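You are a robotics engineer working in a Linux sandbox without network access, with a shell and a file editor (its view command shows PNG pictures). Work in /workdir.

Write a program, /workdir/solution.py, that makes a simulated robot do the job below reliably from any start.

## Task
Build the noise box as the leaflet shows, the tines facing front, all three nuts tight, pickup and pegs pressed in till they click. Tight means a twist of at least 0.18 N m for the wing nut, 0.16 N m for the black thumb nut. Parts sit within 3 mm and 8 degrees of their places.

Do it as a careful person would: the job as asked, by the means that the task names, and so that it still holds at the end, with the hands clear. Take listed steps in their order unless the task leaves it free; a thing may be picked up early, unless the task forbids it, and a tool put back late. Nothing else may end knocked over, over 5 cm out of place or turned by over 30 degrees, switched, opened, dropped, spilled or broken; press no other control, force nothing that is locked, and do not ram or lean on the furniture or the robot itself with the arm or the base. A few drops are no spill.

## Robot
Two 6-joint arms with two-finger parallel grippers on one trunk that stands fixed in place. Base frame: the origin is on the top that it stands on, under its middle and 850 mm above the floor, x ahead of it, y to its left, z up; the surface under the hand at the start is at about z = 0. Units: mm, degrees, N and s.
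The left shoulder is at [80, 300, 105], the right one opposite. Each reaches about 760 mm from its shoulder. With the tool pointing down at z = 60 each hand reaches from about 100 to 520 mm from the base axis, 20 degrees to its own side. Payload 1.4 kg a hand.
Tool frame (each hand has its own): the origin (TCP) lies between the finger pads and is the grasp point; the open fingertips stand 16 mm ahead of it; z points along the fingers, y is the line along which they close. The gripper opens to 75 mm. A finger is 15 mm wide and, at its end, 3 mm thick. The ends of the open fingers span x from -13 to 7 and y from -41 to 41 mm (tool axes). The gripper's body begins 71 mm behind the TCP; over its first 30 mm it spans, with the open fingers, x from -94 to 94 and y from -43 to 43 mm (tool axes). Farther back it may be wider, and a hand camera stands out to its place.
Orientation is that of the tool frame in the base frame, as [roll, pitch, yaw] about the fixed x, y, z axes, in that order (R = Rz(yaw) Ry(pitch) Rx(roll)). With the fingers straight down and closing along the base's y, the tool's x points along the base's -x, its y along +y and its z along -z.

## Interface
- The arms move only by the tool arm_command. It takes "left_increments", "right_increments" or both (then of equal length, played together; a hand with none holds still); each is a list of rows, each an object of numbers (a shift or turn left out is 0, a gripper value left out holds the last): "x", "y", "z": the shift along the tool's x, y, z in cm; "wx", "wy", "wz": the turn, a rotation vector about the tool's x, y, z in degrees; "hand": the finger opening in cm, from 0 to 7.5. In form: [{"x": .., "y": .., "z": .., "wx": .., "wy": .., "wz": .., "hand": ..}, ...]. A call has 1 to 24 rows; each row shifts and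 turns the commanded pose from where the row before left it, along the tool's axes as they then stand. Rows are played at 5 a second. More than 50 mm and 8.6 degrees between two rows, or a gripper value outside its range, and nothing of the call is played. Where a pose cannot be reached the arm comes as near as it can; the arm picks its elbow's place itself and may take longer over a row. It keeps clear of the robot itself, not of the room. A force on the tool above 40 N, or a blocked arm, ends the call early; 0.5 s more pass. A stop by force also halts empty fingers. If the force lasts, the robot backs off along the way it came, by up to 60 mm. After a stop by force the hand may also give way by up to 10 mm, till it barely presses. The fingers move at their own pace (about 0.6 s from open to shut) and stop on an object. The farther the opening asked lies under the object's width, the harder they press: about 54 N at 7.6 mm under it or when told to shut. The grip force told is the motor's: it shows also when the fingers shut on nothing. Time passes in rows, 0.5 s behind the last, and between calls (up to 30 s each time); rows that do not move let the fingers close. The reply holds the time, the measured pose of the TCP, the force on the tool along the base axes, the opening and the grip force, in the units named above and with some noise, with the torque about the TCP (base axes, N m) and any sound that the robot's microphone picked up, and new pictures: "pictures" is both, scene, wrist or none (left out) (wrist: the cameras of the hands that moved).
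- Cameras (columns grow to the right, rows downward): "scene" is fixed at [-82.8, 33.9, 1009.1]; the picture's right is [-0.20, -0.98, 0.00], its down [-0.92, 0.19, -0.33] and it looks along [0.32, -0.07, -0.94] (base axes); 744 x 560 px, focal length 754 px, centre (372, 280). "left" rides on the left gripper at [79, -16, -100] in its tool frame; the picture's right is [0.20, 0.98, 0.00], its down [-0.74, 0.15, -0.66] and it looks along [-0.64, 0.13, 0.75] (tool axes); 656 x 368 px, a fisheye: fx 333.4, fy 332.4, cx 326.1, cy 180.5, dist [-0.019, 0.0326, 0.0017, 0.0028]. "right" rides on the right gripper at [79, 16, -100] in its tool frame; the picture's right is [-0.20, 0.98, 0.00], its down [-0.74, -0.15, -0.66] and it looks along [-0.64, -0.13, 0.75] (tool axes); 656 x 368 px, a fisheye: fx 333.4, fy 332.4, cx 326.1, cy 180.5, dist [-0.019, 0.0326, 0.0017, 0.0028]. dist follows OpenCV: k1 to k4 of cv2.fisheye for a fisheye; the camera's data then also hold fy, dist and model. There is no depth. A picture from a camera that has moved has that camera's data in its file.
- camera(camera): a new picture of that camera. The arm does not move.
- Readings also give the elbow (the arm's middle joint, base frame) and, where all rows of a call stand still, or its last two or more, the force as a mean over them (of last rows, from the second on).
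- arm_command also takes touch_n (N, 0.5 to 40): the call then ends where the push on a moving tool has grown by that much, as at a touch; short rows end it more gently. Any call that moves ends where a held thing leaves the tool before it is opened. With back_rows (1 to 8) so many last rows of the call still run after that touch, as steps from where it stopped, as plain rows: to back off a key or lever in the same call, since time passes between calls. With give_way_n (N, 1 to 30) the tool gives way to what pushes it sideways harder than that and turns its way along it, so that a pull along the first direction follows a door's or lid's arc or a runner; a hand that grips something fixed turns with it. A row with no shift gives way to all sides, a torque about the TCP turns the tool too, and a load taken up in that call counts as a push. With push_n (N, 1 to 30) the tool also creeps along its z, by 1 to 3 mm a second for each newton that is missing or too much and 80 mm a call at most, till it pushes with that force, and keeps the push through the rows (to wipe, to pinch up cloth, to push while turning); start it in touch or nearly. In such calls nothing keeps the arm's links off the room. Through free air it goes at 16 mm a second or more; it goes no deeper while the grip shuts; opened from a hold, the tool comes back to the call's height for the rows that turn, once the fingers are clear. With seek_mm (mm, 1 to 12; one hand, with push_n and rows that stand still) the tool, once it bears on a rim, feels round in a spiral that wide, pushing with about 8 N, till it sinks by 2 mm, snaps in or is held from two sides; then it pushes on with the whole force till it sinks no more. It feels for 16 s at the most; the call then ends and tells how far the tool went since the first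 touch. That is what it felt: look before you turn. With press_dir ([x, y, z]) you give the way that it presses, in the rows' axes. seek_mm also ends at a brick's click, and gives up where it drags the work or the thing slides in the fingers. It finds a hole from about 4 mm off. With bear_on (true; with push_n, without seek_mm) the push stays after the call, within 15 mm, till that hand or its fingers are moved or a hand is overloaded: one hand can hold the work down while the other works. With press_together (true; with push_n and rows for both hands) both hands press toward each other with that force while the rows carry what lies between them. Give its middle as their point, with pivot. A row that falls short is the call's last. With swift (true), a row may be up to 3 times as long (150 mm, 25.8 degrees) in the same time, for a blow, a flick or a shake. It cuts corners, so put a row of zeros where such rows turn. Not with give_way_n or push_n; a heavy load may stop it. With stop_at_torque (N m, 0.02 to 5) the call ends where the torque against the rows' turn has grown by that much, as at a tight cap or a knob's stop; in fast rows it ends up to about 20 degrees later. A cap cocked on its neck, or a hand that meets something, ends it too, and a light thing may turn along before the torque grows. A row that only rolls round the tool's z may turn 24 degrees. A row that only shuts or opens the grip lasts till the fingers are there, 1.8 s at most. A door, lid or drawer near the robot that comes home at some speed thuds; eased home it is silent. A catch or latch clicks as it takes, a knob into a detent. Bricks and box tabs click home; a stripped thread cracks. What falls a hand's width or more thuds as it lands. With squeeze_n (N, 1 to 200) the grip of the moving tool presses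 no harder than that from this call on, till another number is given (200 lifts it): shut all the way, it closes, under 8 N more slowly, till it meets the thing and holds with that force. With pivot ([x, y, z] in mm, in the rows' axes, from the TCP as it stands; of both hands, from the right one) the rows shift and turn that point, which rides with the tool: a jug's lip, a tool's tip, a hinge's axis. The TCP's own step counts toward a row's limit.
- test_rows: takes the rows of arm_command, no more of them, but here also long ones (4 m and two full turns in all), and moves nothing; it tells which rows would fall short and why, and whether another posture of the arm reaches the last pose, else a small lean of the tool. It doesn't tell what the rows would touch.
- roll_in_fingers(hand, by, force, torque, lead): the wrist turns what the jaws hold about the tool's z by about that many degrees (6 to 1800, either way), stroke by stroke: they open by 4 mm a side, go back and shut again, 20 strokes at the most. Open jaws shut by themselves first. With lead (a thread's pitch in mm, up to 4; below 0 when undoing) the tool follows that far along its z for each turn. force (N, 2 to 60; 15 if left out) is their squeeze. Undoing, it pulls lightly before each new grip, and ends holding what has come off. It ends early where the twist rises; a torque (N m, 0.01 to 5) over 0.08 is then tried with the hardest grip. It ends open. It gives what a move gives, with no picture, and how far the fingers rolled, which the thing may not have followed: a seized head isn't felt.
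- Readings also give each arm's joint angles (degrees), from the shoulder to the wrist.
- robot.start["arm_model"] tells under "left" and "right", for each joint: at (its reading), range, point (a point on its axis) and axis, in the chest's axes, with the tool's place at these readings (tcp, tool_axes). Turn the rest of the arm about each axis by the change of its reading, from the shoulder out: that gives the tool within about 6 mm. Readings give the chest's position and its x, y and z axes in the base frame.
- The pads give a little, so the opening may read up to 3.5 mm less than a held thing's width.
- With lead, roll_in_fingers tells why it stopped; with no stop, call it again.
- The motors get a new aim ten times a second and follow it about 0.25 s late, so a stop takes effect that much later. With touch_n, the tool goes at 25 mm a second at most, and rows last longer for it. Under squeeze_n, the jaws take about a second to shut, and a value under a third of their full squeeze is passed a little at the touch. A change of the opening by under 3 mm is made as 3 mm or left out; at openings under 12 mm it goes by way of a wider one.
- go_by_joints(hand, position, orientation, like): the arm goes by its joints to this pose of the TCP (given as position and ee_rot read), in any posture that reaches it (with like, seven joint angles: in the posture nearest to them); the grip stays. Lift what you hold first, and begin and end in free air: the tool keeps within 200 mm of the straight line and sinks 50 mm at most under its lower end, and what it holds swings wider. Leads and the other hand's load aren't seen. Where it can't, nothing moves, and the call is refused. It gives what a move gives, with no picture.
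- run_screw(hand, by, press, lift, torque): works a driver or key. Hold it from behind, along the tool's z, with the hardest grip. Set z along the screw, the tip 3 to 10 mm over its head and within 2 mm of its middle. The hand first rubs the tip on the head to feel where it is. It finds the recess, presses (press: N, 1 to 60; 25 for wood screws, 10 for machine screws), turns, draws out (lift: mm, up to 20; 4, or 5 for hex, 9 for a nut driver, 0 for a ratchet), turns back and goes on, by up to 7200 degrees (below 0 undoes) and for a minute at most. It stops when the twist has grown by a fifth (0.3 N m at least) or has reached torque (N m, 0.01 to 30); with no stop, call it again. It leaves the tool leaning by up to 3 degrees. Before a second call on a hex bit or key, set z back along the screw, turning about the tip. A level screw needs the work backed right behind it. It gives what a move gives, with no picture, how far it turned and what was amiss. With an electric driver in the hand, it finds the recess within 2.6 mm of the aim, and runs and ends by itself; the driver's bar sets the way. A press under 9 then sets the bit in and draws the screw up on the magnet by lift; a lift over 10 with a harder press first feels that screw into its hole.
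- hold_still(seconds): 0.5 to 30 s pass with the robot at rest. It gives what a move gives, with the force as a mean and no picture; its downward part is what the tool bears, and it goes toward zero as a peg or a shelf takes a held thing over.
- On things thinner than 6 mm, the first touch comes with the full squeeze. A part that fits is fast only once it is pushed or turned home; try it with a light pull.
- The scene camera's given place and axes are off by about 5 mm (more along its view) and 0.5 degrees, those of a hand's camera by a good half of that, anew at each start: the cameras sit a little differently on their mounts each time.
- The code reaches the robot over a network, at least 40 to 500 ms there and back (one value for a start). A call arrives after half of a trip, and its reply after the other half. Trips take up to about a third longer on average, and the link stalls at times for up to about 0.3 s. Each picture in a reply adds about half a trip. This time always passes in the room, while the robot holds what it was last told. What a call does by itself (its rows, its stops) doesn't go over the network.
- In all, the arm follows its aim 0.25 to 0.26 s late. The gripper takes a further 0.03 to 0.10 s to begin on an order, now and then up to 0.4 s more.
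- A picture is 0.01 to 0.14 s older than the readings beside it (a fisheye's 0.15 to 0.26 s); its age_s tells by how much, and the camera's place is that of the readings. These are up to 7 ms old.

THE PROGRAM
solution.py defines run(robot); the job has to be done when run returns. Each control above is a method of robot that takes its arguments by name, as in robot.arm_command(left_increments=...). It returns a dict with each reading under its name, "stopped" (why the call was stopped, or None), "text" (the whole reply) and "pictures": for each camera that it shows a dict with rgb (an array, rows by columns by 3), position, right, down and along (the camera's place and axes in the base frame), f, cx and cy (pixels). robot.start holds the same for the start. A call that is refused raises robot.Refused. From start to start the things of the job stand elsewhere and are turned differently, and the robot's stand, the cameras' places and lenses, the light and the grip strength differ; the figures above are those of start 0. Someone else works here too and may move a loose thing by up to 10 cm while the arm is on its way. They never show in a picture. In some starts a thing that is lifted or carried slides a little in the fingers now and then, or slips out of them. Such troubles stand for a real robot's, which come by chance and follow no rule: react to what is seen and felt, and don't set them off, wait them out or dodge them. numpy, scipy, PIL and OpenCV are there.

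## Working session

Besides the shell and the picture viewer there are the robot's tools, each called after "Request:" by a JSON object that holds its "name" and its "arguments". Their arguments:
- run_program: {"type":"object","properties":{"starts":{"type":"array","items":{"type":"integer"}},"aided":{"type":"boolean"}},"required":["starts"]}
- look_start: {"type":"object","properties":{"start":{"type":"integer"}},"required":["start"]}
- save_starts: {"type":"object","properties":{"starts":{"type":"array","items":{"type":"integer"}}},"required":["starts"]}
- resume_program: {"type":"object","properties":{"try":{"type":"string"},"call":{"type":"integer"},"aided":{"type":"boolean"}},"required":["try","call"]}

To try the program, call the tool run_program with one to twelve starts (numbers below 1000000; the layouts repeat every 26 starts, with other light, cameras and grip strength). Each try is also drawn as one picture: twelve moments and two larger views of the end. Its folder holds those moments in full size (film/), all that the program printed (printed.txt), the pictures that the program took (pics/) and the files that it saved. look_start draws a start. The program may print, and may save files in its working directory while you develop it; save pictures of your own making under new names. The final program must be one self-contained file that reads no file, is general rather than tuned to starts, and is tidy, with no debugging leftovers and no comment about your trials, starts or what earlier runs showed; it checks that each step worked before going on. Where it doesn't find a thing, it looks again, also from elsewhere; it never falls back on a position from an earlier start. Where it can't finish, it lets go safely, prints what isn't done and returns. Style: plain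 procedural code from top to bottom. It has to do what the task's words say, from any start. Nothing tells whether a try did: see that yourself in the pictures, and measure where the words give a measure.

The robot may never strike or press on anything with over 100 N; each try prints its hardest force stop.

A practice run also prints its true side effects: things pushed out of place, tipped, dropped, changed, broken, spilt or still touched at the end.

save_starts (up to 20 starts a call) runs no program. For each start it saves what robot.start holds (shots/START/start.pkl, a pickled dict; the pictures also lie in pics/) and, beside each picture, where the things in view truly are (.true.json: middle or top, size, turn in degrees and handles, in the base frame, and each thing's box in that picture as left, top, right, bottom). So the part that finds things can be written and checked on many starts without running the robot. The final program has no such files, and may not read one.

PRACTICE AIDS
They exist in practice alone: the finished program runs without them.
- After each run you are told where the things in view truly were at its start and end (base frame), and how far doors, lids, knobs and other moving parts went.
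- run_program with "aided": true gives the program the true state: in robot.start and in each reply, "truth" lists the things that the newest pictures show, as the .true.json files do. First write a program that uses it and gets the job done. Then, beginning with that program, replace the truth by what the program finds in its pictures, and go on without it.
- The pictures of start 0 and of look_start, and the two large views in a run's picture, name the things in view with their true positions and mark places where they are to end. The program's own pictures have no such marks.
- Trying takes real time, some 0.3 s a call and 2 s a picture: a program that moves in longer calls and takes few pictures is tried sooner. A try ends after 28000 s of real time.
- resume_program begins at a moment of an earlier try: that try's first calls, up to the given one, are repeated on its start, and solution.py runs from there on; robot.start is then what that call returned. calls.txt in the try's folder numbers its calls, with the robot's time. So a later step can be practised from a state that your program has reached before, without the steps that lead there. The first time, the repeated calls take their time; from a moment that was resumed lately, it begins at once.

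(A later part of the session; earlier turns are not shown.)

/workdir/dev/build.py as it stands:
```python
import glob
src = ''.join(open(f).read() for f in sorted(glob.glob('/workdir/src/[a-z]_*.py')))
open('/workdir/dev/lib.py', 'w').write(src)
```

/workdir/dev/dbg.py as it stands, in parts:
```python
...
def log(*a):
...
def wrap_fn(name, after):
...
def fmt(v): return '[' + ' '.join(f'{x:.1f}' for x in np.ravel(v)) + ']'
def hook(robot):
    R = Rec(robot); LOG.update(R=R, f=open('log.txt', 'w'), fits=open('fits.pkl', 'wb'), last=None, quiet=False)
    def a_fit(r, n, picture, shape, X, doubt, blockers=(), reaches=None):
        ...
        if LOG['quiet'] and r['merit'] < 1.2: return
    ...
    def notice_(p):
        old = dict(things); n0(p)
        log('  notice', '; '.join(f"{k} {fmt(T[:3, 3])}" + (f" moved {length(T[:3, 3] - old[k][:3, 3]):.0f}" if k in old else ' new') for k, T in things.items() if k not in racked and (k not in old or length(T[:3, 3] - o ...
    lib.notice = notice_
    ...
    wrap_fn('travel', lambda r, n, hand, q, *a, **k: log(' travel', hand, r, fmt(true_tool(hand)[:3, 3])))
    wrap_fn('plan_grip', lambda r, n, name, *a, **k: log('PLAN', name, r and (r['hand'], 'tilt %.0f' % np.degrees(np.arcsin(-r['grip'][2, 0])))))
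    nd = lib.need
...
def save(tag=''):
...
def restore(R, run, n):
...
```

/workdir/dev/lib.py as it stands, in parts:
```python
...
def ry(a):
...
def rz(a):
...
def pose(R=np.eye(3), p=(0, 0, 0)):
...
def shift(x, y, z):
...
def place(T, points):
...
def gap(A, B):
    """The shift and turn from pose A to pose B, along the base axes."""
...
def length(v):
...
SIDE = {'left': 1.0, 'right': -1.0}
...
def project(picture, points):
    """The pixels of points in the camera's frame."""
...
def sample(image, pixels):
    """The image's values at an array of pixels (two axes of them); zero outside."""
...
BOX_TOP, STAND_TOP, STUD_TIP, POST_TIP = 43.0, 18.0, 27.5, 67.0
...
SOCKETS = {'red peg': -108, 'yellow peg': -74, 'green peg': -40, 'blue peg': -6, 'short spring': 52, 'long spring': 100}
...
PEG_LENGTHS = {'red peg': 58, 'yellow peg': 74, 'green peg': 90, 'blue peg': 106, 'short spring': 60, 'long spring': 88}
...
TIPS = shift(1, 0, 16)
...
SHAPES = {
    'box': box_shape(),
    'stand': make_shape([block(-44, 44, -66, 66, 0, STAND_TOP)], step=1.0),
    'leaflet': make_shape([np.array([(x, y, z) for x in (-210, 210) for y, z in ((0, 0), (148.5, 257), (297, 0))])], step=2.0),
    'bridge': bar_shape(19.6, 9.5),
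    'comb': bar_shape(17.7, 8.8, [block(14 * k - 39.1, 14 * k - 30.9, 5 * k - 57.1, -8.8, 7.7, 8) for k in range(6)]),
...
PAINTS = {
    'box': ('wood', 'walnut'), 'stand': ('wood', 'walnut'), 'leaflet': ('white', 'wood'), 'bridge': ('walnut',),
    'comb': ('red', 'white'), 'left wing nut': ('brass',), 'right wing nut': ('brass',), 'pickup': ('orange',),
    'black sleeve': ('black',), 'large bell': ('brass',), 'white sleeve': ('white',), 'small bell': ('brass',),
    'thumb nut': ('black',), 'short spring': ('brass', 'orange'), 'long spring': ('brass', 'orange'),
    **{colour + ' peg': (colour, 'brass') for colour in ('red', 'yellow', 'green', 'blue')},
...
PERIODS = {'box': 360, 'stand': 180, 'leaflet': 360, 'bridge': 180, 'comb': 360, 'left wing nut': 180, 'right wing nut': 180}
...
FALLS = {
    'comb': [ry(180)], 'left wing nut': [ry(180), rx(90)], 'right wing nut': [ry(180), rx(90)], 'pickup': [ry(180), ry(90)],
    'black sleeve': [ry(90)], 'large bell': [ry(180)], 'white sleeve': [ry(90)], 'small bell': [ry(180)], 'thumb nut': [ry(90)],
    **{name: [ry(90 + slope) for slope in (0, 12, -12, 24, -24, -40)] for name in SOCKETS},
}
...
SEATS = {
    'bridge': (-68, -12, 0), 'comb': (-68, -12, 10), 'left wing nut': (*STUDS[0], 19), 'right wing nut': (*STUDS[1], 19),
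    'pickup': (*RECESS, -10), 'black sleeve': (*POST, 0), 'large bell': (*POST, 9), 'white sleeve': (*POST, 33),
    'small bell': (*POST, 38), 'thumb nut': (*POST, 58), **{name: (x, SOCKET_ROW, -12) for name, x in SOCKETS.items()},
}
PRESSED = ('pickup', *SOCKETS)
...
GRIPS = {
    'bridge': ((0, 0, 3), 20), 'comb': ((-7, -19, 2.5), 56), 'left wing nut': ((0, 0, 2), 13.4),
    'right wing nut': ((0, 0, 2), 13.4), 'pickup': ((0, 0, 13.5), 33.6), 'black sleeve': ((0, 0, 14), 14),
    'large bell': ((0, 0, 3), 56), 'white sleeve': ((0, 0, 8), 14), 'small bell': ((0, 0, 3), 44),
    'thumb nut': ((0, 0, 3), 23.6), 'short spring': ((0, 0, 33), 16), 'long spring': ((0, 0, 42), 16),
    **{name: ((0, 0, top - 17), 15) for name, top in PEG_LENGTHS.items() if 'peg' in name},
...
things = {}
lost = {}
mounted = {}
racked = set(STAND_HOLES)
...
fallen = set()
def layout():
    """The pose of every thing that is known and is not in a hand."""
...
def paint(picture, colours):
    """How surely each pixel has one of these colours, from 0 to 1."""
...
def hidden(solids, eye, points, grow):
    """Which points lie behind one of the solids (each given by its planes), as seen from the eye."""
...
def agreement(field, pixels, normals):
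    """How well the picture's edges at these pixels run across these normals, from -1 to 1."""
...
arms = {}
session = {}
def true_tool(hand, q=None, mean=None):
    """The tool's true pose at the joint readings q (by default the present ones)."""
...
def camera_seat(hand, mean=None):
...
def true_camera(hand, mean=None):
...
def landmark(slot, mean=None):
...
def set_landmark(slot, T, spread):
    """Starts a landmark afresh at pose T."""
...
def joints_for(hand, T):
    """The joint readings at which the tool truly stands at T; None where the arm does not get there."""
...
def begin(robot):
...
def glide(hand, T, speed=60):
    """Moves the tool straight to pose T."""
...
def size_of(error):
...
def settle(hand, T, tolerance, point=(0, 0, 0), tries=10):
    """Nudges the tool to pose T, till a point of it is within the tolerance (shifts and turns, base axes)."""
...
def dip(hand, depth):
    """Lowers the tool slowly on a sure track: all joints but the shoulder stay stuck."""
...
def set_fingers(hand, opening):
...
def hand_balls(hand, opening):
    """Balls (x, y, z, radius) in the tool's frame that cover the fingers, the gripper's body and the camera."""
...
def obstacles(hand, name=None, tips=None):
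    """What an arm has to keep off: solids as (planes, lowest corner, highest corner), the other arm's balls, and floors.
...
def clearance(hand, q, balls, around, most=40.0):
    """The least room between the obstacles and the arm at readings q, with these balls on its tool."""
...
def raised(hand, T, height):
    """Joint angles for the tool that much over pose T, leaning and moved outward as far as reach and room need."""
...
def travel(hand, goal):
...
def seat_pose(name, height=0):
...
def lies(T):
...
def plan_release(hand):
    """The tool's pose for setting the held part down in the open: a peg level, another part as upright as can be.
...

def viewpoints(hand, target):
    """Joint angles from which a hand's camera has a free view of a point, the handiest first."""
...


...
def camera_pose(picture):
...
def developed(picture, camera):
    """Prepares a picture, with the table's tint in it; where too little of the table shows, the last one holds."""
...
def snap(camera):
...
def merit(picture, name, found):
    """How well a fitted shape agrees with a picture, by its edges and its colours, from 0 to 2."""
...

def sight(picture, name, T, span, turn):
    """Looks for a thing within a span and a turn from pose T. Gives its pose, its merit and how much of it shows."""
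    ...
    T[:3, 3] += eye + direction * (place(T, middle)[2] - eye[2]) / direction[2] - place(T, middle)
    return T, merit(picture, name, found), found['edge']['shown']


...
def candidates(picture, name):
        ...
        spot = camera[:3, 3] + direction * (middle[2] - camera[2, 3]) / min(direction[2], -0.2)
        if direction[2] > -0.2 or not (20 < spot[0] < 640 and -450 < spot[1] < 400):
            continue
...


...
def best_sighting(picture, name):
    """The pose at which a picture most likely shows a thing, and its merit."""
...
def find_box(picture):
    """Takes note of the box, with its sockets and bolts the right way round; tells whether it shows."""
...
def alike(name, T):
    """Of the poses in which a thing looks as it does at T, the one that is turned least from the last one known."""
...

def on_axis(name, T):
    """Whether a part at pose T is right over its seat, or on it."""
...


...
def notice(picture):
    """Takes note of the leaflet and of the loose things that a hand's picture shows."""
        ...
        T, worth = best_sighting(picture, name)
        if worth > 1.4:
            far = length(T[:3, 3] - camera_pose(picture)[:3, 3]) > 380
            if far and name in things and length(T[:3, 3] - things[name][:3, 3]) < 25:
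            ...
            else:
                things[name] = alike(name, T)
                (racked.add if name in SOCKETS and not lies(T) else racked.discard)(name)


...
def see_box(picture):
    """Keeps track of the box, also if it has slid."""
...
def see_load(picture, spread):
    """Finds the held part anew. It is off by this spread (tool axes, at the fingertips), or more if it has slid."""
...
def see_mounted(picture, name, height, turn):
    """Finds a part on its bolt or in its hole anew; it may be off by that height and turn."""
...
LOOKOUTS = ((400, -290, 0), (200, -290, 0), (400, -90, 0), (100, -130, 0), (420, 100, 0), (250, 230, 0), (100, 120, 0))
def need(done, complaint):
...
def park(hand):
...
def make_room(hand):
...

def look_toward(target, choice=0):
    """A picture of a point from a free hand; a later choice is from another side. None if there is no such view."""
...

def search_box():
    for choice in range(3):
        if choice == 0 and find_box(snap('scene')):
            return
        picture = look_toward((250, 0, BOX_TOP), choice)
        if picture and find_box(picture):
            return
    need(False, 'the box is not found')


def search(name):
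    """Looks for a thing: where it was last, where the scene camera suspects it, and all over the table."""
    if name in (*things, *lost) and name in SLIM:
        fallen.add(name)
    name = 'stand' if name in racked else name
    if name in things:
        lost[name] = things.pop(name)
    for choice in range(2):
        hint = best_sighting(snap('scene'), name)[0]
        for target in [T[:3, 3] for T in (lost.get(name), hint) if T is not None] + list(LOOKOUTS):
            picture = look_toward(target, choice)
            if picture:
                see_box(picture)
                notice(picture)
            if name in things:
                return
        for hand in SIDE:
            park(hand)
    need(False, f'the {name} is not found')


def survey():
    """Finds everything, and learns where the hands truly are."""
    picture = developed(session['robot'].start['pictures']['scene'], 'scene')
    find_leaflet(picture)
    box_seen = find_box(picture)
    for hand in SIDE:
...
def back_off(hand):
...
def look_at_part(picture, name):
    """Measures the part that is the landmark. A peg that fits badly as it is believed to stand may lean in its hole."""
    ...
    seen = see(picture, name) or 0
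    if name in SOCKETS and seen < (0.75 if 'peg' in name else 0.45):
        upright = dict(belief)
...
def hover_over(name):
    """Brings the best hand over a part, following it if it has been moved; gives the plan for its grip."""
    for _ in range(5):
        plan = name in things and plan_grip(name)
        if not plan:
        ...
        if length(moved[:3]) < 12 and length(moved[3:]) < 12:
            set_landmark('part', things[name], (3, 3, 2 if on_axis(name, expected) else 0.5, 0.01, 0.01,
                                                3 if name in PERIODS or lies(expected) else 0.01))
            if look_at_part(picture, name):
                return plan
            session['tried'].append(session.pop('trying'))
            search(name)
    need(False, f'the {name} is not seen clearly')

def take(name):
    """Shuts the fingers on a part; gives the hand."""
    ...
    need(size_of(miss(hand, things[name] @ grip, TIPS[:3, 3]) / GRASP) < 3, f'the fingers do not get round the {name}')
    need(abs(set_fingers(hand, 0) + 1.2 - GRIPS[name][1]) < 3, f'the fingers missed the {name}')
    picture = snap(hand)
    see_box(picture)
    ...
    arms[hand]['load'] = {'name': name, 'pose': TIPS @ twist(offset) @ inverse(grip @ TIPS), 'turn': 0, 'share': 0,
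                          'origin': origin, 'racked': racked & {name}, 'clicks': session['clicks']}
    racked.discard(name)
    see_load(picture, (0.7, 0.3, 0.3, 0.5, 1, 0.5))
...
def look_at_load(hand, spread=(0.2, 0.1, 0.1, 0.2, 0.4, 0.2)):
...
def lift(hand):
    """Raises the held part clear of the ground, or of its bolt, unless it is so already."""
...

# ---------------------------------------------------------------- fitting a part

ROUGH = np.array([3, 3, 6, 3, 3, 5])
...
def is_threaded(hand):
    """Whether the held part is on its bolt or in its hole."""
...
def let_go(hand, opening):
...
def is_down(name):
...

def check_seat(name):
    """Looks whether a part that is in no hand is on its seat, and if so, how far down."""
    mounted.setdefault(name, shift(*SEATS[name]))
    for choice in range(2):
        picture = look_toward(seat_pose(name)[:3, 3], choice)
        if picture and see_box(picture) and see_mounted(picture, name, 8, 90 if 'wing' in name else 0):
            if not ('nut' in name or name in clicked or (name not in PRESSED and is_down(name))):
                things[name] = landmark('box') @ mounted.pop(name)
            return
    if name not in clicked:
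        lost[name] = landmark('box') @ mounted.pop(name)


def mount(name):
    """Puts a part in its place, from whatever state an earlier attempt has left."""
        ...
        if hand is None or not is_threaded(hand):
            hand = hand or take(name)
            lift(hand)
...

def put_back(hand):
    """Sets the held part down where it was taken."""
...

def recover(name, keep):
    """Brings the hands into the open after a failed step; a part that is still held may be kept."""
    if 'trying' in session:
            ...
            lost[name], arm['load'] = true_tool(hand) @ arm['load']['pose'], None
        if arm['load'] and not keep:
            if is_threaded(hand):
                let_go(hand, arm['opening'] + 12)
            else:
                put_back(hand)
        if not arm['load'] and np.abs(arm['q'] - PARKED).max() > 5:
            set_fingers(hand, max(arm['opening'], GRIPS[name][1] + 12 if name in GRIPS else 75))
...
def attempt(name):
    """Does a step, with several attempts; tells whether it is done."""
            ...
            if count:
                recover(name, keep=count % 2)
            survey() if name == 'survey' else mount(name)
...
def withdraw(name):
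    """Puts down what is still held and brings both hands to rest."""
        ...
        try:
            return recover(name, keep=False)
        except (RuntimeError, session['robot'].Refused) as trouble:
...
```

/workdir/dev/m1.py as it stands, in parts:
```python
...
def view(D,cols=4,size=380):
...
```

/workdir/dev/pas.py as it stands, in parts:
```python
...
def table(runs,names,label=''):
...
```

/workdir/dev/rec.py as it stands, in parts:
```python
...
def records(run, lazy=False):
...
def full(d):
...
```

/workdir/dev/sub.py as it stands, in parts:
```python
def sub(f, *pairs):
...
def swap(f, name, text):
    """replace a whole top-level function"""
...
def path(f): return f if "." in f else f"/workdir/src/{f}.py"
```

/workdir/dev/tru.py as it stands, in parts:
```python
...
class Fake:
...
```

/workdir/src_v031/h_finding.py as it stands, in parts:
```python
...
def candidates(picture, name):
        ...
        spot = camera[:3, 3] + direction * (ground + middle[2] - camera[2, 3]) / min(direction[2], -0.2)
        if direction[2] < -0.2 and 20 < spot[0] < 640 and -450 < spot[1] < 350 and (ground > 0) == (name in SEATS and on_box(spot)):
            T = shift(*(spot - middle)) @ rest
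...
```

View /workdir/v/a.png

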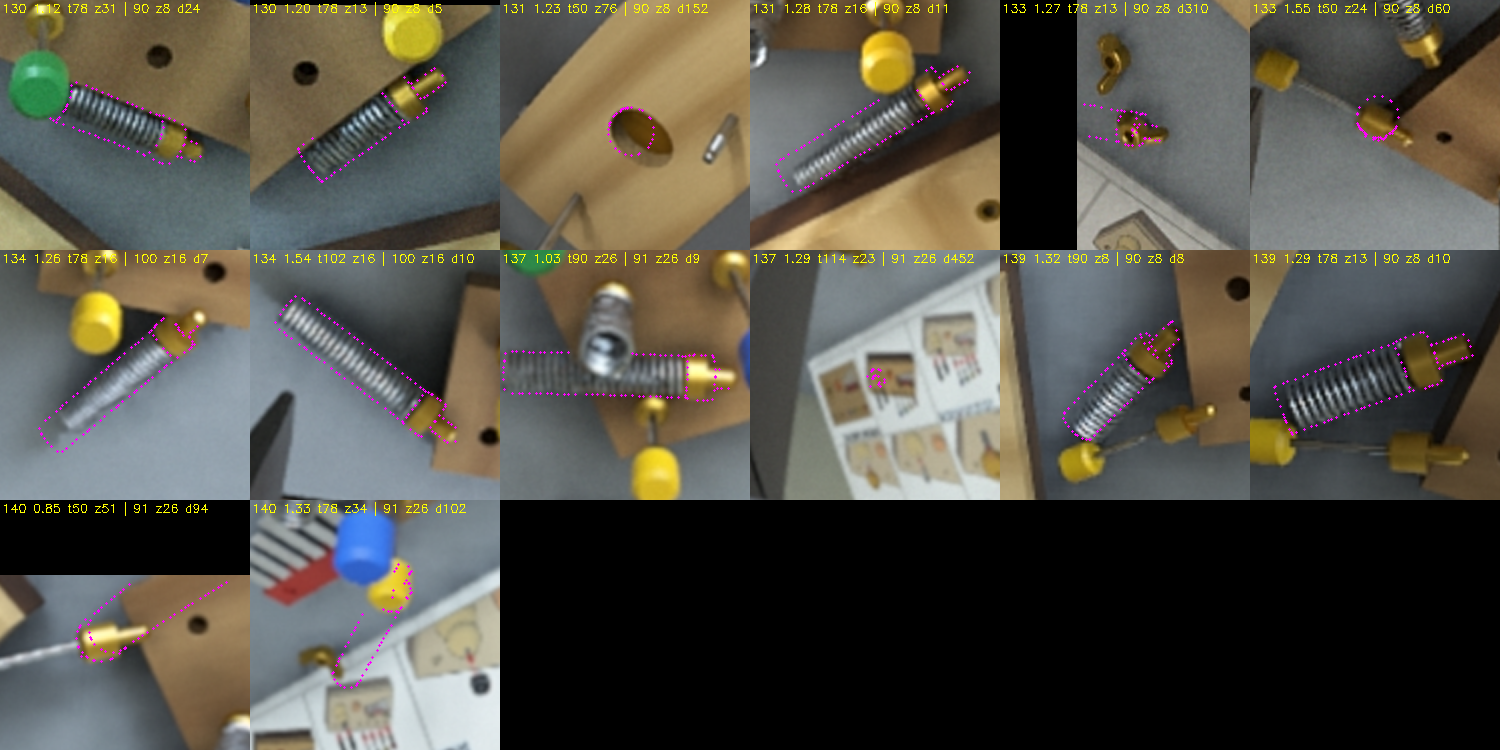

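View /workdir/v/b.png

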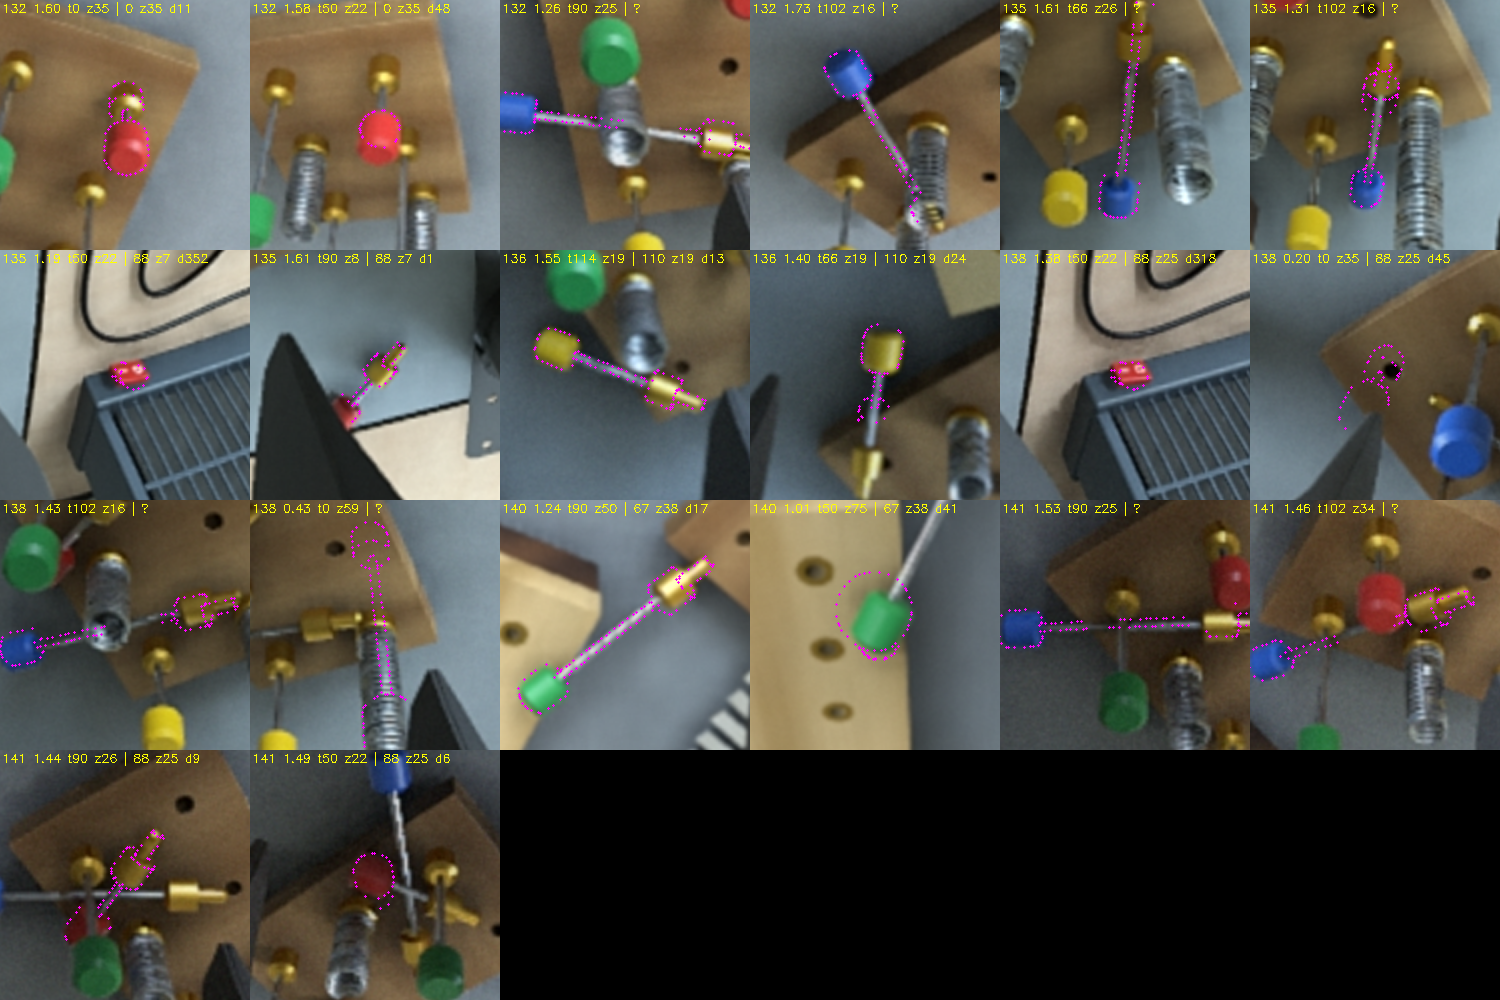

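```bash
cd /workdir; cat > /tmp/e.py <<'E'
from sub import *
sub('h_finding', '''def sight(picture, name, T, span, turn):''', '''def peg_merit(picture, name, found):
    """The merit of a peg's worse end. A coil has no colour, and is known by its turns."""
    edge = found['edge']
    ends = [edge['points'][:, 2] < 24.5, edge['points'][:, 2] > (24.5 if 'spring' in name else PEG_LENGTHS[name] - 17)]
    if min(end.sum() for end in ends) < 10:
        return 0.0
    foot, head = ({key: edge[key][end] for key in ('pixels', 'normals', 'painted', 'found')} for end in ends)
    worths = [merit(picture, name, {'edge': end, 'share': end['found'].mean()}) for end in (foot, head)]
    if 'spring' in name:
        axis = project(picture, place(found['pose'], np.linspace((0, 0, 26), (0, 0, PEG_LENGTHS[name] - 3), 60)))
        along = (axis[-1] - axis[0]) / length(axis[-1] - axis[0])
        worths[1] += 2 * agreement(picture['field'], axis[None], along).mean()
    return 0.7 * min(worths) + 0.3 * max(worths)


def sight(picture, name, T, span, turn):''', "return T, merit(picture, name, found), found['edge']['shown']", "return T, (peg_merit if name in SOCKETS else merit)(picture, name, found), found['edge']['shown']",
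"-450 < spot[1] < 400", "-450 < spot[1] < 350")
E
cd /workdir/dev && PYTHONPATH=.:$PYTHONPATH python3 /tmp/e.py && python3 build.py; export OMP_NUM_THREADS=1; (python3 d1.py 'spring|wing' a 130 131 132 133 134 135 136 137 139 140 141 > /tmp/a.txt 2>&1 & python3 d1.py 'peg|bell' b 130 131 132 133 134 135 136 137 138 139 140 141 > /tmp/b.txt 2>&1; wait); cat /tmp/a.txt /tmp/b.txt | paste - - | sed 's/\t[0-9]* [a-z ]\{9\}/ ;; /'
```

```text
130 left wing c19 1s 1.47 t90 z7 | 90 z7 d7 ;;  c24 1s 1.42 t90 z7 | 90 z7 d7
130 short spr c35 4s 0.96 t78 z13 | 90 z8 d11 ;;  c37 4s 1.09 t114 z60 | 90 z8 d188
131 right win c30 2s 1.63 t180 z8 | 180 z9 d8 ;;  c31 1s 1.60 t180 z8 | 180 z9 d9
131 long spri c25 7s 0.79 t102 z16 | 90 z8 d9 ;;  c31 6s 1.06 t114 z66 | 90 z8 d147
132 left wing c27 1s 1.67 t180 z8 | 180 z9 d13 ;;  c21 1s 1.88 t180 z8 | 180 z9 d12
133 right win c23 1s 1.62 t180 z8 | 180 z9 d11 ;;  c24 1s 1.63 t180 z8 | 180 z9 d11
133 short spr c52 7s 1.37 t50 z24 | 90 z8 d280 ;;  c75 8s 1.18 t50 z24 | 90 z8 d70
134 left wing c31 1s 1.75 t180 z8 | 180 z9 d11 ;;  c24 1s 1.73 t180 z8 | 180 z9 d11
134 long spri c39 8s 0.60 t50 z51 | 100 z16 d76 ;;  c23 5s 1.16 t102 z16 | 100 z16 d10
135 right win c24 2s 1.71 t0 z8 | 0 z9 d6 ;;  c24 1s 1.75 t0 z8 | 0 z9 d7
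136 left wing c24 1s 1.65 t0 z8 | 0 z9 d19 ;;  c24 1s 1.55 t0 z8 | 0 z9 d18
137 right win c8 0s 1.78 t180 z8 | 180 z9 d5 ;;  c26 1s 1.58 t180 z8 | 180 z9 d5
137 long spri c30 8s 0.74 t90 z9 | 91 z26 d292 ;;  c12 2s 0.75 t90 z26 | 91 z26 d9
139 right win c21 1s 1.66 t180 z8 | 180 z9 d10 ;;  c23 1s 1.63 t180 z8 | 180 z9 d10
139 short spr c71 7s 0.92 t102 z13 | 90 z8 d60 ;;  c74 14s 1.41 t90 z8 | 90 z8 d9
140 left wing c17 1s 1.50 t0 z8 | 8 z9 d10 ;;  c9 0s 1.39 t0 z8 | 8 z9 d8
140 long spri c27 7s 0.75 t78 z59 | 91 z26 d140 ;;  c48 11s 1.01 t50 z51 | 91 z26 d39
141 right win c27 1s 1.57 t180 z8 | 180 z9 d10 ;;  c19 1s 1.63 t180 z8 | 180 z9 d10
130 yellow pe c25 4s 1.59 t114 z19 | 108 z18 d2 ;;  c19 3s 1.57 t102 z13 | 108 z18 d6
131 green peg c13 3s 1.46 t90 z26 | 89 z25 d3 ;;  c13 4s 1.45 t90 z25 | 89 z25 d3
132 large bel c4 0s 1.98 t0 z12 | 0 z12 d9 ;;  c2 0s 2.00 t0 z12 | 0 z12 d13
132 red peg   c13 2s 1.45 t0 z35 | 0 z35 d11 ;;  c14 1s 1.35 t66 z34 | 0 z35 d44
132 blue peg  c13 5s 1.06 t90 z25 | ? ;;  c7 2s 0.66 t50 z37 | ?
133 small bel c4 0s 1.28 t180 z10 | 180 z10 d7 ;;  c8 0s 1.33 t180 z10 | 180 z10 d6
133 yellow pe c34 6s 1.65 t102 z13 | 103 z15 d17 ;;  c13 3s 1.59 t102 z13 | 103 z15 d17
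134 green peg c7 1s 1.52 t90 z8 | 89 z7 d9 ;;  c8 2s 1.68 t90 z7 | 89 z7 d9
135 blue peg  c13 3s 1.33 t102 z34 | ? ;;  c13 3s 1.14 t102 z16 | ?
135 red peg   c1 0s 0.17 t0 z35 | 88 z7 d126 ;;  c7 1s 0.80 t102 z11 | 88 z7 d8
136 yellow pe c27 4s 1.40 t114 z19 | 110 z19 d13 ;;  c10 2s 1.06 t102 z31 | 110 z19 d24
137 green peg c7 1s 1.75 t90 z8 | 89 z7 d5 ;;  c9 2s 1.80 t90 z7 | 89 z7 d5
138 large bel c2 0s 2.00 t0 z12 | 0 z12 d13 ;;  c2 0s 2.00 t0 z12 | 0 z12 d13
138 red peg   c6 0s 0.21 t0 z35 | 88 z25 d57 ;;  c1 0s 0.21 t0 z35 | 88 z25 d45
138 blue peg  c10 3s 1.41 t102 z16 | ? ;;  c1 0s 0.38 t0 z59 | ?
139 small bel c2 0s 1.31 t180 z10 | 180 z10 d12 ;;  c2 0s 1.25 t180 z10 | 180 z10 d10
139 yellow pe c21 2s 1.63 t102 z13 | 103 z15 d9 ;;  c9 1s 1.68 t102 z13 | 103 z15 d9
140 green peg c12 2s 1.00 t90 z50 | 67 z38 d17 ;;  c8 4s 1.07 t50 z75 | 67 z38 d41
141 blue peg  c13 4s 1.37 t90 z25 | ? ;;  c13 4s 1.47 t102 z34 | ?
141 red peg   c13 2s 1.54 t90 z26 | 88 z25 d9 ;;  c13 1s 1.32 t90 z25 | 88 z25 d9
```

```bash
cd /workdir/dev; cat > d2.py <<'E'
from tru import *
from rec import *
import time, sys, re
rows = []
def pm(picture, name, found):
    edge = found['edge']
    ends = [edge['points'][:, 2] < 24.5, edge['points'][:, 2] > 24.5]
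    if min(end.sum() for end in ends) < 10: return 0.0
    foot, head = ({key: edge[key][end] for key in ('pixels', 'normals', 'painted', 'found')} for end in ends)
    axis = project(picture, place(found['pose'], np.linspace((0, 0, -6), (0, 0, PEG_LENGTHS[name] +8), PEG_LENGTHS[name] + 15)))
    along = (axis[-1] - axis[0]) / length(axis[-1] - axis[0]); a = agreement(picture['field'], axis[None], along)[0]; b = sample(paint(picture, PAINTS[name]), axis[None])[0]
    T = lib.camera_pose(picture) @ found['pose']; c = place(T, (0, 0, PEG_LENGTHS[name] / 2))
    rows.append((length(c - TRUE), np.degrees(np.arccos(T[2, 2])), foot['found'].mean(), merit(picture, name, {'edge': foot, 'share': 1}) - 1, head['found'].mean(), a[32:-11].mean(), a[-6:].mean(), b[8:27].mean(), b[32:-11].mean(), length(axis[-1] - axis[0]) / len(axis), found['edge']['shown']))
    return 0
lib.peg_merit = pm
for s in map(int, sys.argv[1:]):
    R = records(f'030_start{s}'); begin(Fake(full(R[0][2]))); out = []
    for i, r in enumerate(R):
        if r[0] != 'mark' or 'spring' not in r[1]['name']: continue
        m = r[1]; n = m['name']; d = full(R[i - 1][2]); cam, p = list(d['pictures'].items())[0]
        lib.camera_pose = lambda p: m['C']; lib.camera_seat = lambda h, mean=None: m['seat']
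        L = dict(m['layout']); set_landmark('box', L.pop('box'), (1,) * 6); things.clear(); things.update(L); fallen.clear(); fallen.add(n); arms[cam]['opening'] = m['opening']
        TRUE = np.array([t for t in d.get('truth') or [] if t['name'] == n + ' peg'][0]['centre']); rows.clear()
        lib.best_sighting(developed(p, cam), n); A = np.array(rows)
        if not len(A): continue
        sc = A[:, 2] + A[:, 3] + A[:, 4] + 2 * A[:, 5]
        for sel in (A[:, 0] < 22, A[:, 0] >= 22):
            if sel.any(): print(s, ' '.join(f'{x:5.2f}' if abs(x) < 3 else f'{x:5.0f}' for x in A[sel][sc[sel].argmax()]), end='  ||  ')
        print()
E
export OMP_NUM_THREADS=1; (python3 d2.py 130 131 133 134 > /tmp/a.txt 2>&1 & python3 d2.py 137 139 140 > /tmp/b.txt 2>&1; wait); echo "     d   tilt  fsh  fcon  hsh  strp  past  brass coilb px/mm shown"; cat /tmp/a.txt /tmp/b.txt
```

```text
     d   tilt  fsh  fcon  hsh  strp  past  brass coilb px/mm shown
130     4    90  0.73  0.71  0.71  0.43  0.08  0.84  0.00  1.18  0.62  ||  130   231    80  0.53  0.37  0.41  0.11 -0.25  0.73  0.03  0.69  0.78  ||  
130     3    81  0.69  0.63  0.42  0.10 -0.09  0.99  0.00  1.29  0.73  ||  130   186   117  0.54  0.54  0.08  0.52  0.32  0.98  0.72  0.24  1.00  ||  
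131     9   103  0.29  0.64  0.51  0.11  0.05  0.79  0.00  1.21  1.00  ||  131    59    66  0.58  0.71  0.19  0.06 -0.20  0.74  0.26  1.13  0.93  ||  
131     4    91  0.38  0.84  0.31 -0.19  0.35  1.00  0.00  1.08  0.91  ||  131   146   114  0.46  0.50  0.28  0.50  0.33  0.88  0.42  0.22  1.00  ||  
133    15    78  0.45  0.41  0.41  0.01 -0.20  0.53  0.00  1.10  1.00  ||  133   282    52  0.80  0.23  0.62  0.77  0.72  1.00  1.00  0.02  1.00  ||  
133    16   116  0.44  0.42  0.58 -0.08 -0.00  0.75  0.00  1.33  0.85  ||  133    70    48  0.69  0.54  0.52  0.32  0.40  1.00  1.00  0.05  0.88  ||  
134    12    66  0.75  0.55  0.54 -0.51 -0.19  0.88  0.00  1.15  0.94  ||  134   286    89  0.85  0.65  0.10 -0.04  0.16  0.51  0.00  0.79  0.86  ||  
134    11   105  0.65  0.77  0.86  0.10 -0.40  0.97  0.00  1.17  1.00  ||  134    24   103  0.47  0.60  0.63  0.01 -0.00  0.92  0.00  1.28  1.00  ||  
137    12    77  0.50  0.45  0.53  0.01  0.14  0.42  0.00  1.23  0.59  ||  137   292    90  0.52  0.50  0.15  0.24  0.04  0.73  0.12  0.46  1.00  ||  
137     7    91  0.46  0.62  0.61  0.00  0.09  1.00  0.00  1.19  0.76  ||  137    35   113  0.38  0.36  0.38 -0.00 -0.39  0.71  0.63  0.60  0.90  ||  
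139     7    93  0.64  0.77  0.44 -0.22 -0.02  1.00  0.00  1.12  0.95  ||  139    58   104  0.60  0.65  0.08  0.35 -0.18  0.85  0.15  0.84  0.79  ||  
139     7    89  0.72  0.70  0.34  0.54 -0.31  1.00  0.00  1.56  1.00  ||  139    40    50  0.35  0.54  0.38  0.61  0.60  1.00  0.39  0.63  1.00  ||  
140   150    88  0.32  0.27  0.38  0.30 -0.23  0.46  0.29  1.13  0.95  ||  
140    18    78  0.60  1.00  0.24 -0.04  0.40  1.00  0.00  1.12  0.28  ||  140    64   115  0.68  0.67  0.43  0.60  0.75  1.00  0.91  0.16  0.64  ||  
```

```bash
cd /workdir/dev; python3 - <<'E'
s=open('d2.py').read()
s=s.replace("    T = lib.camera_pose", """    if length(axis[-1] - axis[0]) / len(axis) < 0.75: return 0
    line = sample(picture['tints'][..., 2], axis[None] + np.outer((-3, 0, 3), along[::-1] * (1, -1))[:, None])
    rough = np.abs(np.diff(line, 2))[:, 32:-13]; a[32:-11] = np.median(rough) * 10; a[-6:] = np.percentile(rough.mean(0), 25) * 10
    T = lib.camera_pose""").replace("sc = A[:, 2] + A[:, 3] + A[:, 4] + 2 * A[:, 5]", "sc = A[:, 2] + A[:, 3] + A[:, 4] + np.minimum(A[:, 6], .6) - 2 * A[:, 8]; A[:, 9] = sc").replace("A[:, 0] < 22, A[:, 0] >= 22", "A[:, 0] < 26, A[:, 0] >= 26")
open('d2.py','w').write(s)
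E
export OMP_NUM_THREADS=1; (python3 d2.py 130 131 133 134 > /tmp/a.txt 2>&1 & python3 d2.py 137 139 140 > /tmp/b.txt 2>&1; wait); echo "     d   tilt  fsh  fcon  hsh  rough  r25  brass coilb score shown"; cat /tmp/a.txt /tmp/b.txt
```

```text
     d   tilt  fsh  fcon  hsh  rough  r25  brass coilb score shown
130     4    90  0.73  0.71  0.71     3  2.06  0.84  0.00  2.75  0.62  ||  130    27    66  0.39  0.40  0.67  2.07  1.55  0.88  0.00  2.05  0.96  ||  
130     3    81  0.69  0.63  0.42  2.66  2.15  0.99  0.00  2.34  0.73  ||  130    33   115  0.39  0.23  0.49  2.09  1.78  0.85  0.01  1.69  1.00  ||  
131     6    89  0.44  0.71  0.32  1.61  1.04  0.88  0.00  2.07  0.95  ||  131    27    77  0.46  0.64  0.58  1.98  1.16  0.73  0.00  2.28  1.00  ||  
131    10    79  0.37  0.77  0.60  1.03  0.74  1.00  0.00  2.33  0.88  ||  131    30    79  0.45  0.52  0.55  0.86  0.57  0.96  0.00  2.09  0.86  ||  
133    15    90  0.35  0.62  0.26     3  2.33  0.99  0.00  1.84  1.00  ||  133   308    77  0.64  0.71  0.36  0.06  0.05  1.00  0.00  1.76  0.82  ||  
133    16   116  0.44  0.42  0.58     3  1.96  0.75  0.00  2.05  0.85  ||  133   291    77  0.54  0.61  0.36  0.10  0.09  1.00  0.00  1.60  1.00  ||  
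134    12    66  0.75  0.55  0.54  0.21  0.15  0.88  0.00  1.99  0.94  ||  134    30    69  0.44  0.62  0.57  0.20  0.14  0.73  0.00  1.77  1.00  ||  
134    11   105  0.65  0.77  0.86  1.50  0.87  0.97  0.00  2.87  1.00  ||  134    31    67  0.44  0.40  0.57  1.05  0.83  1.00  0.00  2.00  1.00  ||  
137     9    80  0.41  0.53  0.54  0.74  0.50  0.68  0.00  1.98  0.87  ||  137    31    50  0.38  0.37  0.48  0.59  0.46  1.00  0.01  1.66  0.94  ||  
137     7    91  0.46  0.62  0.61  0.31  0.27  1.00  0.00  1.96  0.76  ||  137    61  0.11  0.36  0.05  0.15  0.05  0.04  0.12  0.00  0.59  0.96  ||  
139     7    93  0.64  0.77  0.44  1.79  1.29  1.00  0.00  2.46  0.95  ||  139    32   114  0.44  0.40  0.66  1.51  1.00  1.00  0.00  2.09  1.00  ||  
139     8    82  0.67  0.78  0.36     6     4  1.00  0.00  2.41  1.00  ||  139    30    65  0.49  0.55  0.27     7     4  0.96  0.00  1.91  1.00  ||  
140   225   102  0.46  0.43  0.52  0.03  0.03  0.53  0.00  1.43  0.53  ||  
140    18    78  0.60  1.00  0.24  0.34  0.29  1.00  0.00  2.12  0.28  ||  140   112    81  0.26  0.31  0.75  0.06  0.04  0.57  0.00  1.37  1.00  ||  
```

```bash
cd /workdir; cat > /tmp/e.py <<'E'
from sub import *
swap('h_finding', 'peg_merit', '''
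def peg_merit(picture, name, found):
    """The merit of a peg, chiefly that of its worse end. A coil has no colour, and is known by its ridges."""
    edge, top = found['edge'], PEG_LENGTHS[name]
    ends = [edge['points'][:, 2] < 24.5, edge['points'][:, 2] > (24.5 if 'spring' in name else top - 17)]
    axis = project(picture, place(found['pose'], np.linspace((0, 0, 26), (0, 0, top - 4), top - 29)))
    if min(end.sum() for end in ends) < 10 or length(axis[-1] - axis[0]) < 0.7 * len(axis):
        return 0.0
    foot, head = ({key: edge[key][end] for key in ('pixels', 'normals', 'painted', 'found')} for end in ends)
    worths = [merit(picture, name, {'edge': end, 'share': end['found'].mean()}) for end in (foot, head)]
    if 'spring' in name:
        ridges = np.abs(np.diff(sample(picture['tints'][..., 2], axis + np.array([(0, 0), (2, 2), (2, -2)])[:, None]), 2))
        worths[1] += min(np.percentile(ridges.mean(0), 25) / 0.035, 0.8)
    return 0.7 * min(worths) + 0.3 * max(worths)
''')
sub('h_finding', "        if worth > 1.4:\n", "        if worth > (1.15 if name in fallen else 1.4):\n",
    "                things[name] = alike(name, T)\n                (racked.add if name in SOCKETS and not lies(T) else racked.discard)(name)\n", "                note_part(name, T)\n",
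    "def on_axis(name, T):", '''def note_part(name, T):
    things[name] = alike(name, T)
    (racked.add if name in SOCKETS and not lies(T) else racked.discard)(name)


def on_axis(name, T):''')
swap('g_planning', 'viewpoints', '''
def viewpoint(hand, target, eyes):
    """Joint angles from which a hand's camera has a free view of a point: handy ones, away from these earlier eyes."""
    balls, around, best = hand_balls(hand, 75), obstacles(hand), (np.inf, None)
    for heading, tilt, distance in itertools.product(range(0, 360, 30), (-30, -15, 0, 15, 30), (220, 280, 340)):
        R = rz(heading) @ ry(180 - tilt)
        T = pose(R, target - R @ place(camera_seat(hand), np.array([0, -0.25, 0.97]) * distance))
        q, eye = joints_for(hand, T) if T[2, 3] > 90 else None, (T @ camera_seat(hand))[:3, 3]
        if q is not None and abs(q[5]) < 105:
            apart = min([length(np.cross(eye - target, other - target)) / length(other - target) / distance for other in eyes], default=0)
            cost = abs(tilt) / 15 + abs(q[5]) / 60 + abs(distance - 260) / 50 - 8 * min(apart, 0.7)
            if cost < best[0] and clearance(hand, q, balls, around) > 20 and not hidden(
                    [solid[0] for solid in around[0]], eye, (target + 0.15 * (eye - target))[None], 0):
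                best = cost, q
    return best[1]
''')
swap('j_steps', 'look_toward', '''
def look_toward(target, eyes):
    """A picture of a point from a free hand, with a new eye that is added to the list. None if there is no such view."""
    for hand in sorted(SIDE, key=lambda hand: -SIDE[hand] * target[1]):
        if not arms[hand]['load']:
            make_room(hand)
            if travel(hand, viewpoint(hand, np.array(target, float), eyes)):
                set_fingers(hand, 75)
                picture = snap(hand)
                if 'box' in layout():
                    picture['box seen'] = see_box(picture)
                eyes.append(true_camera(hand)[:3, 3])
                return picture
    return None
''')
swap('j_steps', 'search_box', '''
def search_box():
    eyes = []
    for count in range(4):
        picture = look_toward((250, 0, BOX_TOP), eyes) if count else snap('scene')
        if picture and find_box(picture):
            return
    need(False, 'the box is not found')


def crossing(eyes, points):
    """The point nearest to the lines of sight from some eyes to some points, and by how much they miss it."""
    across = [np.eye(3) - np.outer(line, line) / (line @ line) for line in np.subtract(points, eyes)]
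    point = np.linalg.solve(sum(across), sum(A @ eye for A, eye in zip(across, eyes)))
    return point, max(length(A @ (point - eye)) for A, eye in zip(across, eyes))


def locate_peg(name, eye):
    """Looks at a fallen peg from another side, since one picture leaves its height and its slope open."""
    ends, eyes, sightings = np.array([(0, 0, 17), (0, 0, PEG_LENGTHS[name] - 8)]), [eye], [(eye, things[name])]
    for _ in range(3):
        picture = look_toward(place(things[name], ends.mean(0)), eyes)
        T, worth = best_sighting(picture, name) if picture else (None, 0)
        if worth > 1.15 and not lies(T):
            return note_part(name, T)
        for eye, X in sightings if worth > 0.9 else ():
            (foot, a), (head, b) = (crossing((eye, eyes[-1]), (place(X, end), place(T, end))) for end in ends)
            x, y, z = head - foot
            if max(a, b) < 7 and abs(length(head - foot) - length(ends[1] - ends[0])) < 12 and length(eye - eyes[-1]) > 70:
                turn = rz(np.degrees(np.arctan2(y, x))) @ ry(np.degrees(np.arctan2(np.hypot(x, y), z)))
                return note_part(name, pose(turn, foot) @ shift(*-ends[0]))
        sightings += [(eyes[-1], T)] if worth > 0.9 else []
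''')
swap('j_steps', 'search', '''
def search(name):
    """Looks for a thing: where it was last, where the scene camera suspects it, and all over the table."""
    if name in (*things, *lost) and name in FALLS:
        fallen.add(name)
    name = 'stand' if name in racked else name
    if name in things:
        lost[name] = things.pop(name)
    eyes = {}
    for _ in range(3):
        last = [tuple(lost[name][:2, 3]) + (10,)] if name in lost else []
        for target in last + last + ['hint', *LOOKOUTS]:
            if target == 'hint':
                for hand in SIDE:
                    park(hand)
                hint = best_sighting(snap('scene'), name)[0]
                target = LOOKOUTS[0] if hint is None else tuple(hint[:3, 3])
            picture = look_toward(target, eyes.setdefault(target, []))
            if picture:
                notice(picture)
            if name in things:
                if name in SOCKETS and lies(things[name]):
                    locate_peg(name, eyes[target][-1])
                return
    need(False, f'the {name} is not found')
''')
sub('j_steps', "    if name in SOCKETS and seen < (0.75 if 'peg' in name else 0.45):", "    if name in SOCKETS and seen < (0.75 if 'peg' in name else 0.45) and not lies(things[name]):",
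    '''            set_landmark('part', things[name], (3, 3, 2 if on_axis(name, expected) else 0.5, 0.01, 0.01,
                                                3 if name in PERIODS or lies(expected) else 0.01))
            if look_at_part(picture, name):
                return plan
            session['tried'].append(session.pop('trying'))
            search(name)
''', '''            lean = (3 if name in SOCKETS else 1) if lies(expected) else 0.01
            set_landmark('part', things[name], (3, 3, 2 if on_axis(name, expected) else max(lean, 0.5), lean, lean,
                                                3 if name in PERIODS or lies(expected) else 0.01))
            if not look_at_part(picture, name):
                session['tried'].append(session.pop('trying'))
                search(name)
            elif not lies(expected) or size_of(gap(expected @ plan['grip'], things[name] @ plan['grip']) / ROUGH) < 1.5:
                return plan
''', "    for _ in range(5):\n        plan = name in things", "    for _ in range(6):\n        plan = name in things",
    "need(abs(set_fingers(hand, 0) + 1.2 - GRIPS[name][1]) < 3, f'the fingers missed the {name}')\n    picture", "need(abs(set_fingers(hand, 0) + 1.2 - plan['width']) < 3, f'the fingers missed the {name}')\n    picture",
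    "'origin': origin, 'racked': racked & {name}, 'clicks': session['clicks']}\n    racked.discard(name)", "'origin': origin, 'fits': plan['fits'], 'clicks': session['clicks']}\n    racked.discard(name)\n    lost.pop(name, None)",
    '''# ---------------------------------------------------------------- fitting a part
''', '''def set_aside(hand):
    """Sets the held part down in the open."""
    load = arms[hand]['load']
    name = load['name']
    lift(hand)
    see_load(snap(hand), (0.5, 0.1, 0.5, 0.2, 1, 0.2))
    T = plan_release(hand)
    need(T is not None and travel(hand, raised(hand, T, 35)), f'the {name} cannot be set down')
    see_box(snap(hand))
    glide(hand, shift(0, 0, 10) @ T)
    settle(hand, shift(0, 0, 8) @ T, (4, 4, 1.5, 2, 2, 4), TIPS[:3, 3], 5)
    dip(hand, 10)
    lost[name], arms[hand]['load'] = true_tool(hand) @ load['pose'], None
    set_fingers(hand, min(arms[hand]['opening'] + 15, 75))
    back_off(hand)


def fetch(name):
    """Takes a part so that it can be fitted, and gives the hand. A fallen part may have to be set right first."""
    for _ in range(5):
        hand = take(name)
        if arms[hand]['load']['fits']:
            return hand
        set_aside(hand)
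    need(False, f'the {name} does not come upright')


# ---------------------------------------------------------------- fitting a part
''')
swap('k_run', 'put_back', '')
swap('k_run', 'check_seat', '''
def check_seat(name):
    """Looks whether a part that is in no hand is on its seat, and if so, how far down."""
    mounted.setdefault(name, shift(*SEATS[name]))
    eyes = []
    for _ in range(2):
        picture = look_toward(seat_pose(name)[:3, 3], eyes)
        if picture and picture['box seen'] and see_mounted(picture, name, 8, 90 if 'wing' in name else 0):
            if not ('nut' in name or name in clicked or (name not in PRESSED and is_down(name))):
                things[name] = landmark('box') @ mounted.pop(name)
            return
    if name not in clicked:
        lost.setdefault(name, landmark('box') @ mounted.pop(name))
''')
sub('k_run', "hand = hand or take(name)", "hand = hand or fetch(name)", "def recover(name, keep):", "def recover(name, count):",
    "a part that is still held may be kept.", "a part that is still held is let go at every other count.",
    '''        if arm['load'] and not keep:
            if is_threaded(hand):
                let_go(hand, arm['opening'] + 12)
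            else:
                put_back(hand)
''', '''        if arm['load'] and count % 2 == 0 and is_threaded(hand):
            let_go(hand, arm['opening'] + 12)
        if arm['load'] and (count % (4 if name in SOCKETS else 2) == 0 or not arm['load']['fits']):
            set_aside(hand)
''', "recover(name, keep=count % 2)", "recover(name, count)", "recover(name, keep=False)", "recover(name, 0)")
E
cd /workdir/dev && PYTHONPATH=.:$PYTHONPATH python3 /tmp/e.py && python3 build.py; python3 - <<'E'
s=open('dbg.py').read()
s=s.replace("""log('PLAN', name, r and (r['hand'], 'tilt %.0f' % np.degrees(np.arcsin(-r['grip'][2, 0])))))""", """log('PLAN', name, r and (r['hand'], 'tilt %.0f' % np.degrees(np.arcsin(-r['grip'][2, 0]))), *(['fallen', pose_txt(things[name]), 'fits', r and r['fits'], r and 'world %.0f' % np.degrees(np.arcsin(-(things[name] @ r['grip'])[2, 0])), r and r['width']] if lib.lies(things[name]) else [])))
    wrap_fn('plan_release', lambda r, n, hand: log('RELEASE', r is not None and (pose_txt(r @ arms[hand]['load']['pose']), 'world %.0f' % np.degrees(np.arctan2(-r[2, 0], -r[2, 2])), 'low %.0f' % place(r @ arms[hand]['load']['pose'], SHAPES[arms[hand]['load']['name']]['points'])[:, 2].min())))
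    wrap_fn('locate_peg', lambda r, n, name, eye: log('LOCATED', pose_txt(things[name]), n))""")
s=s.replace("def hook(robot):", "def pose_txt(T): return f'{fmt(T[:3, 3])} t{np.degrees(np.arccos(np.clip(T[2, 2], -1, 1))):.0f} h{np.degrees(np.arctan2(T[1, 2], T[0, 2])):.0f}'\ndef hook(robot):")
s=s.replace("""f"{k} {fmt(T[:3, 3])}" + """, """f"{k} {pose_txt(T)}" + """)
open('dbg.py','w').write(s)
E
grep -h STATE ../runs/030_start13[0-9]/log.txt ../runs/030_start14*/log.txt | awk '{printf "%s:%s%s ", $4, $6, substr($7,1,2)} NR%5==0 {print ""}'; ls ../runs/030_start130; grep -c . ../runs/030_start130/calls.txt; sed -n 66,72p ../runs/030_start130/calls.txt | cut -c1-100
```

```text
57:leftwi 84:thumbnu 111:whitesl 141:shortsp 169:yellowpe 
55:rightwi 83:comb 110:whitesl 138:longsp 165:greenpe 
52:leftwi 80:largebe 111:blacksl 142:redpe 169:bluepe 
55:rightwi 82:smallbe 110:blacksl 137:yellowpe 163:shortsp 
53:leftwi 97:pickup 125:whitesl 151:greenpe 177:longsp 
57:rightwi 84:bridge 110:whitesl 137:bluepe 164:redpe 
57:leftwi 87:thumbnu 113:blacksl 166:yellowpe 55:rightwi 
83:comb 108:blacksl 137:longsp 164:greenpe 59:leftwi 
84:largebe 109:whitesl 135:redpe 164:bluepe 64:rightwi 
93:smallbe 120:whitesl 147:yellowpe 174:shortsp 53:leftwi 
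82:pickup 109:blacksl 136:greenpe 163:longsp 56:rightwi 
84:bridge 110:blacksl 137:bluepe 163:redpe calls.txt
film
film.png
fits.pkl
log.txt
pics
printed.txt
rec.pkl
solution.py
state111.pkl
state141.pkl
state169.pkl
state57.pkl
state84.pkl
179
66 150.3 s arm_command
67 154.3 s arm_command
68 154.5 s camera
69 158.9 s arm_command
70 159.1 s camera
71 161.7 s arm_command
72 161.9 s camera
```

```bash
cd /workdir/dev; cat > exp14.py <<'E'
"""recovers the dropped parts"""
from dbg import *
def rescue(R, names):
    for name in names:
        t0, n0 = session['reply']['time_s'], R.n
        try:
            if name in SOCKETS or name == 'black sleeve': ok = lib.attempt(name)
            else:
                m0 = lib.mount
                def mount_(name):
                    hand = lib.fetch(name); lib.lift(hand); lib.look_at_load(hand); lib.set_aside(hand); things[name] = lost.pop(name); lib.park(hand)
                lib.mount = mount_
                try: ok = lib.attempt(name)
                finally: lib.mount = m0
            if not ok: lib.withdraw(name)
        except Exception: traceback.print_exc(file=sys.stdout); return
        print('==', name, ok, f'calls {n0}-{R.n}', round(session['reply']['time_s'] - t0), 's'); save('after ' + name)
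def resumed(run, n, names=None, attempts=3):
    def go(robot):
        R = hook(robot); restore(R, run, n); lib.ATTEMPTS = attempts
        rescue(R, names or list(lost))
    return go
E
cat > ../solution.py <<'E'
import sys; sys.path.insert(0,'/workdir/dev')
from exp14 import resumed
run = resumed('030_start133', 163, ['black sleeve', 'right wing nut', 'small bell', 'yellow peg', 'short spring'])
E
```

```text
(no output)
```

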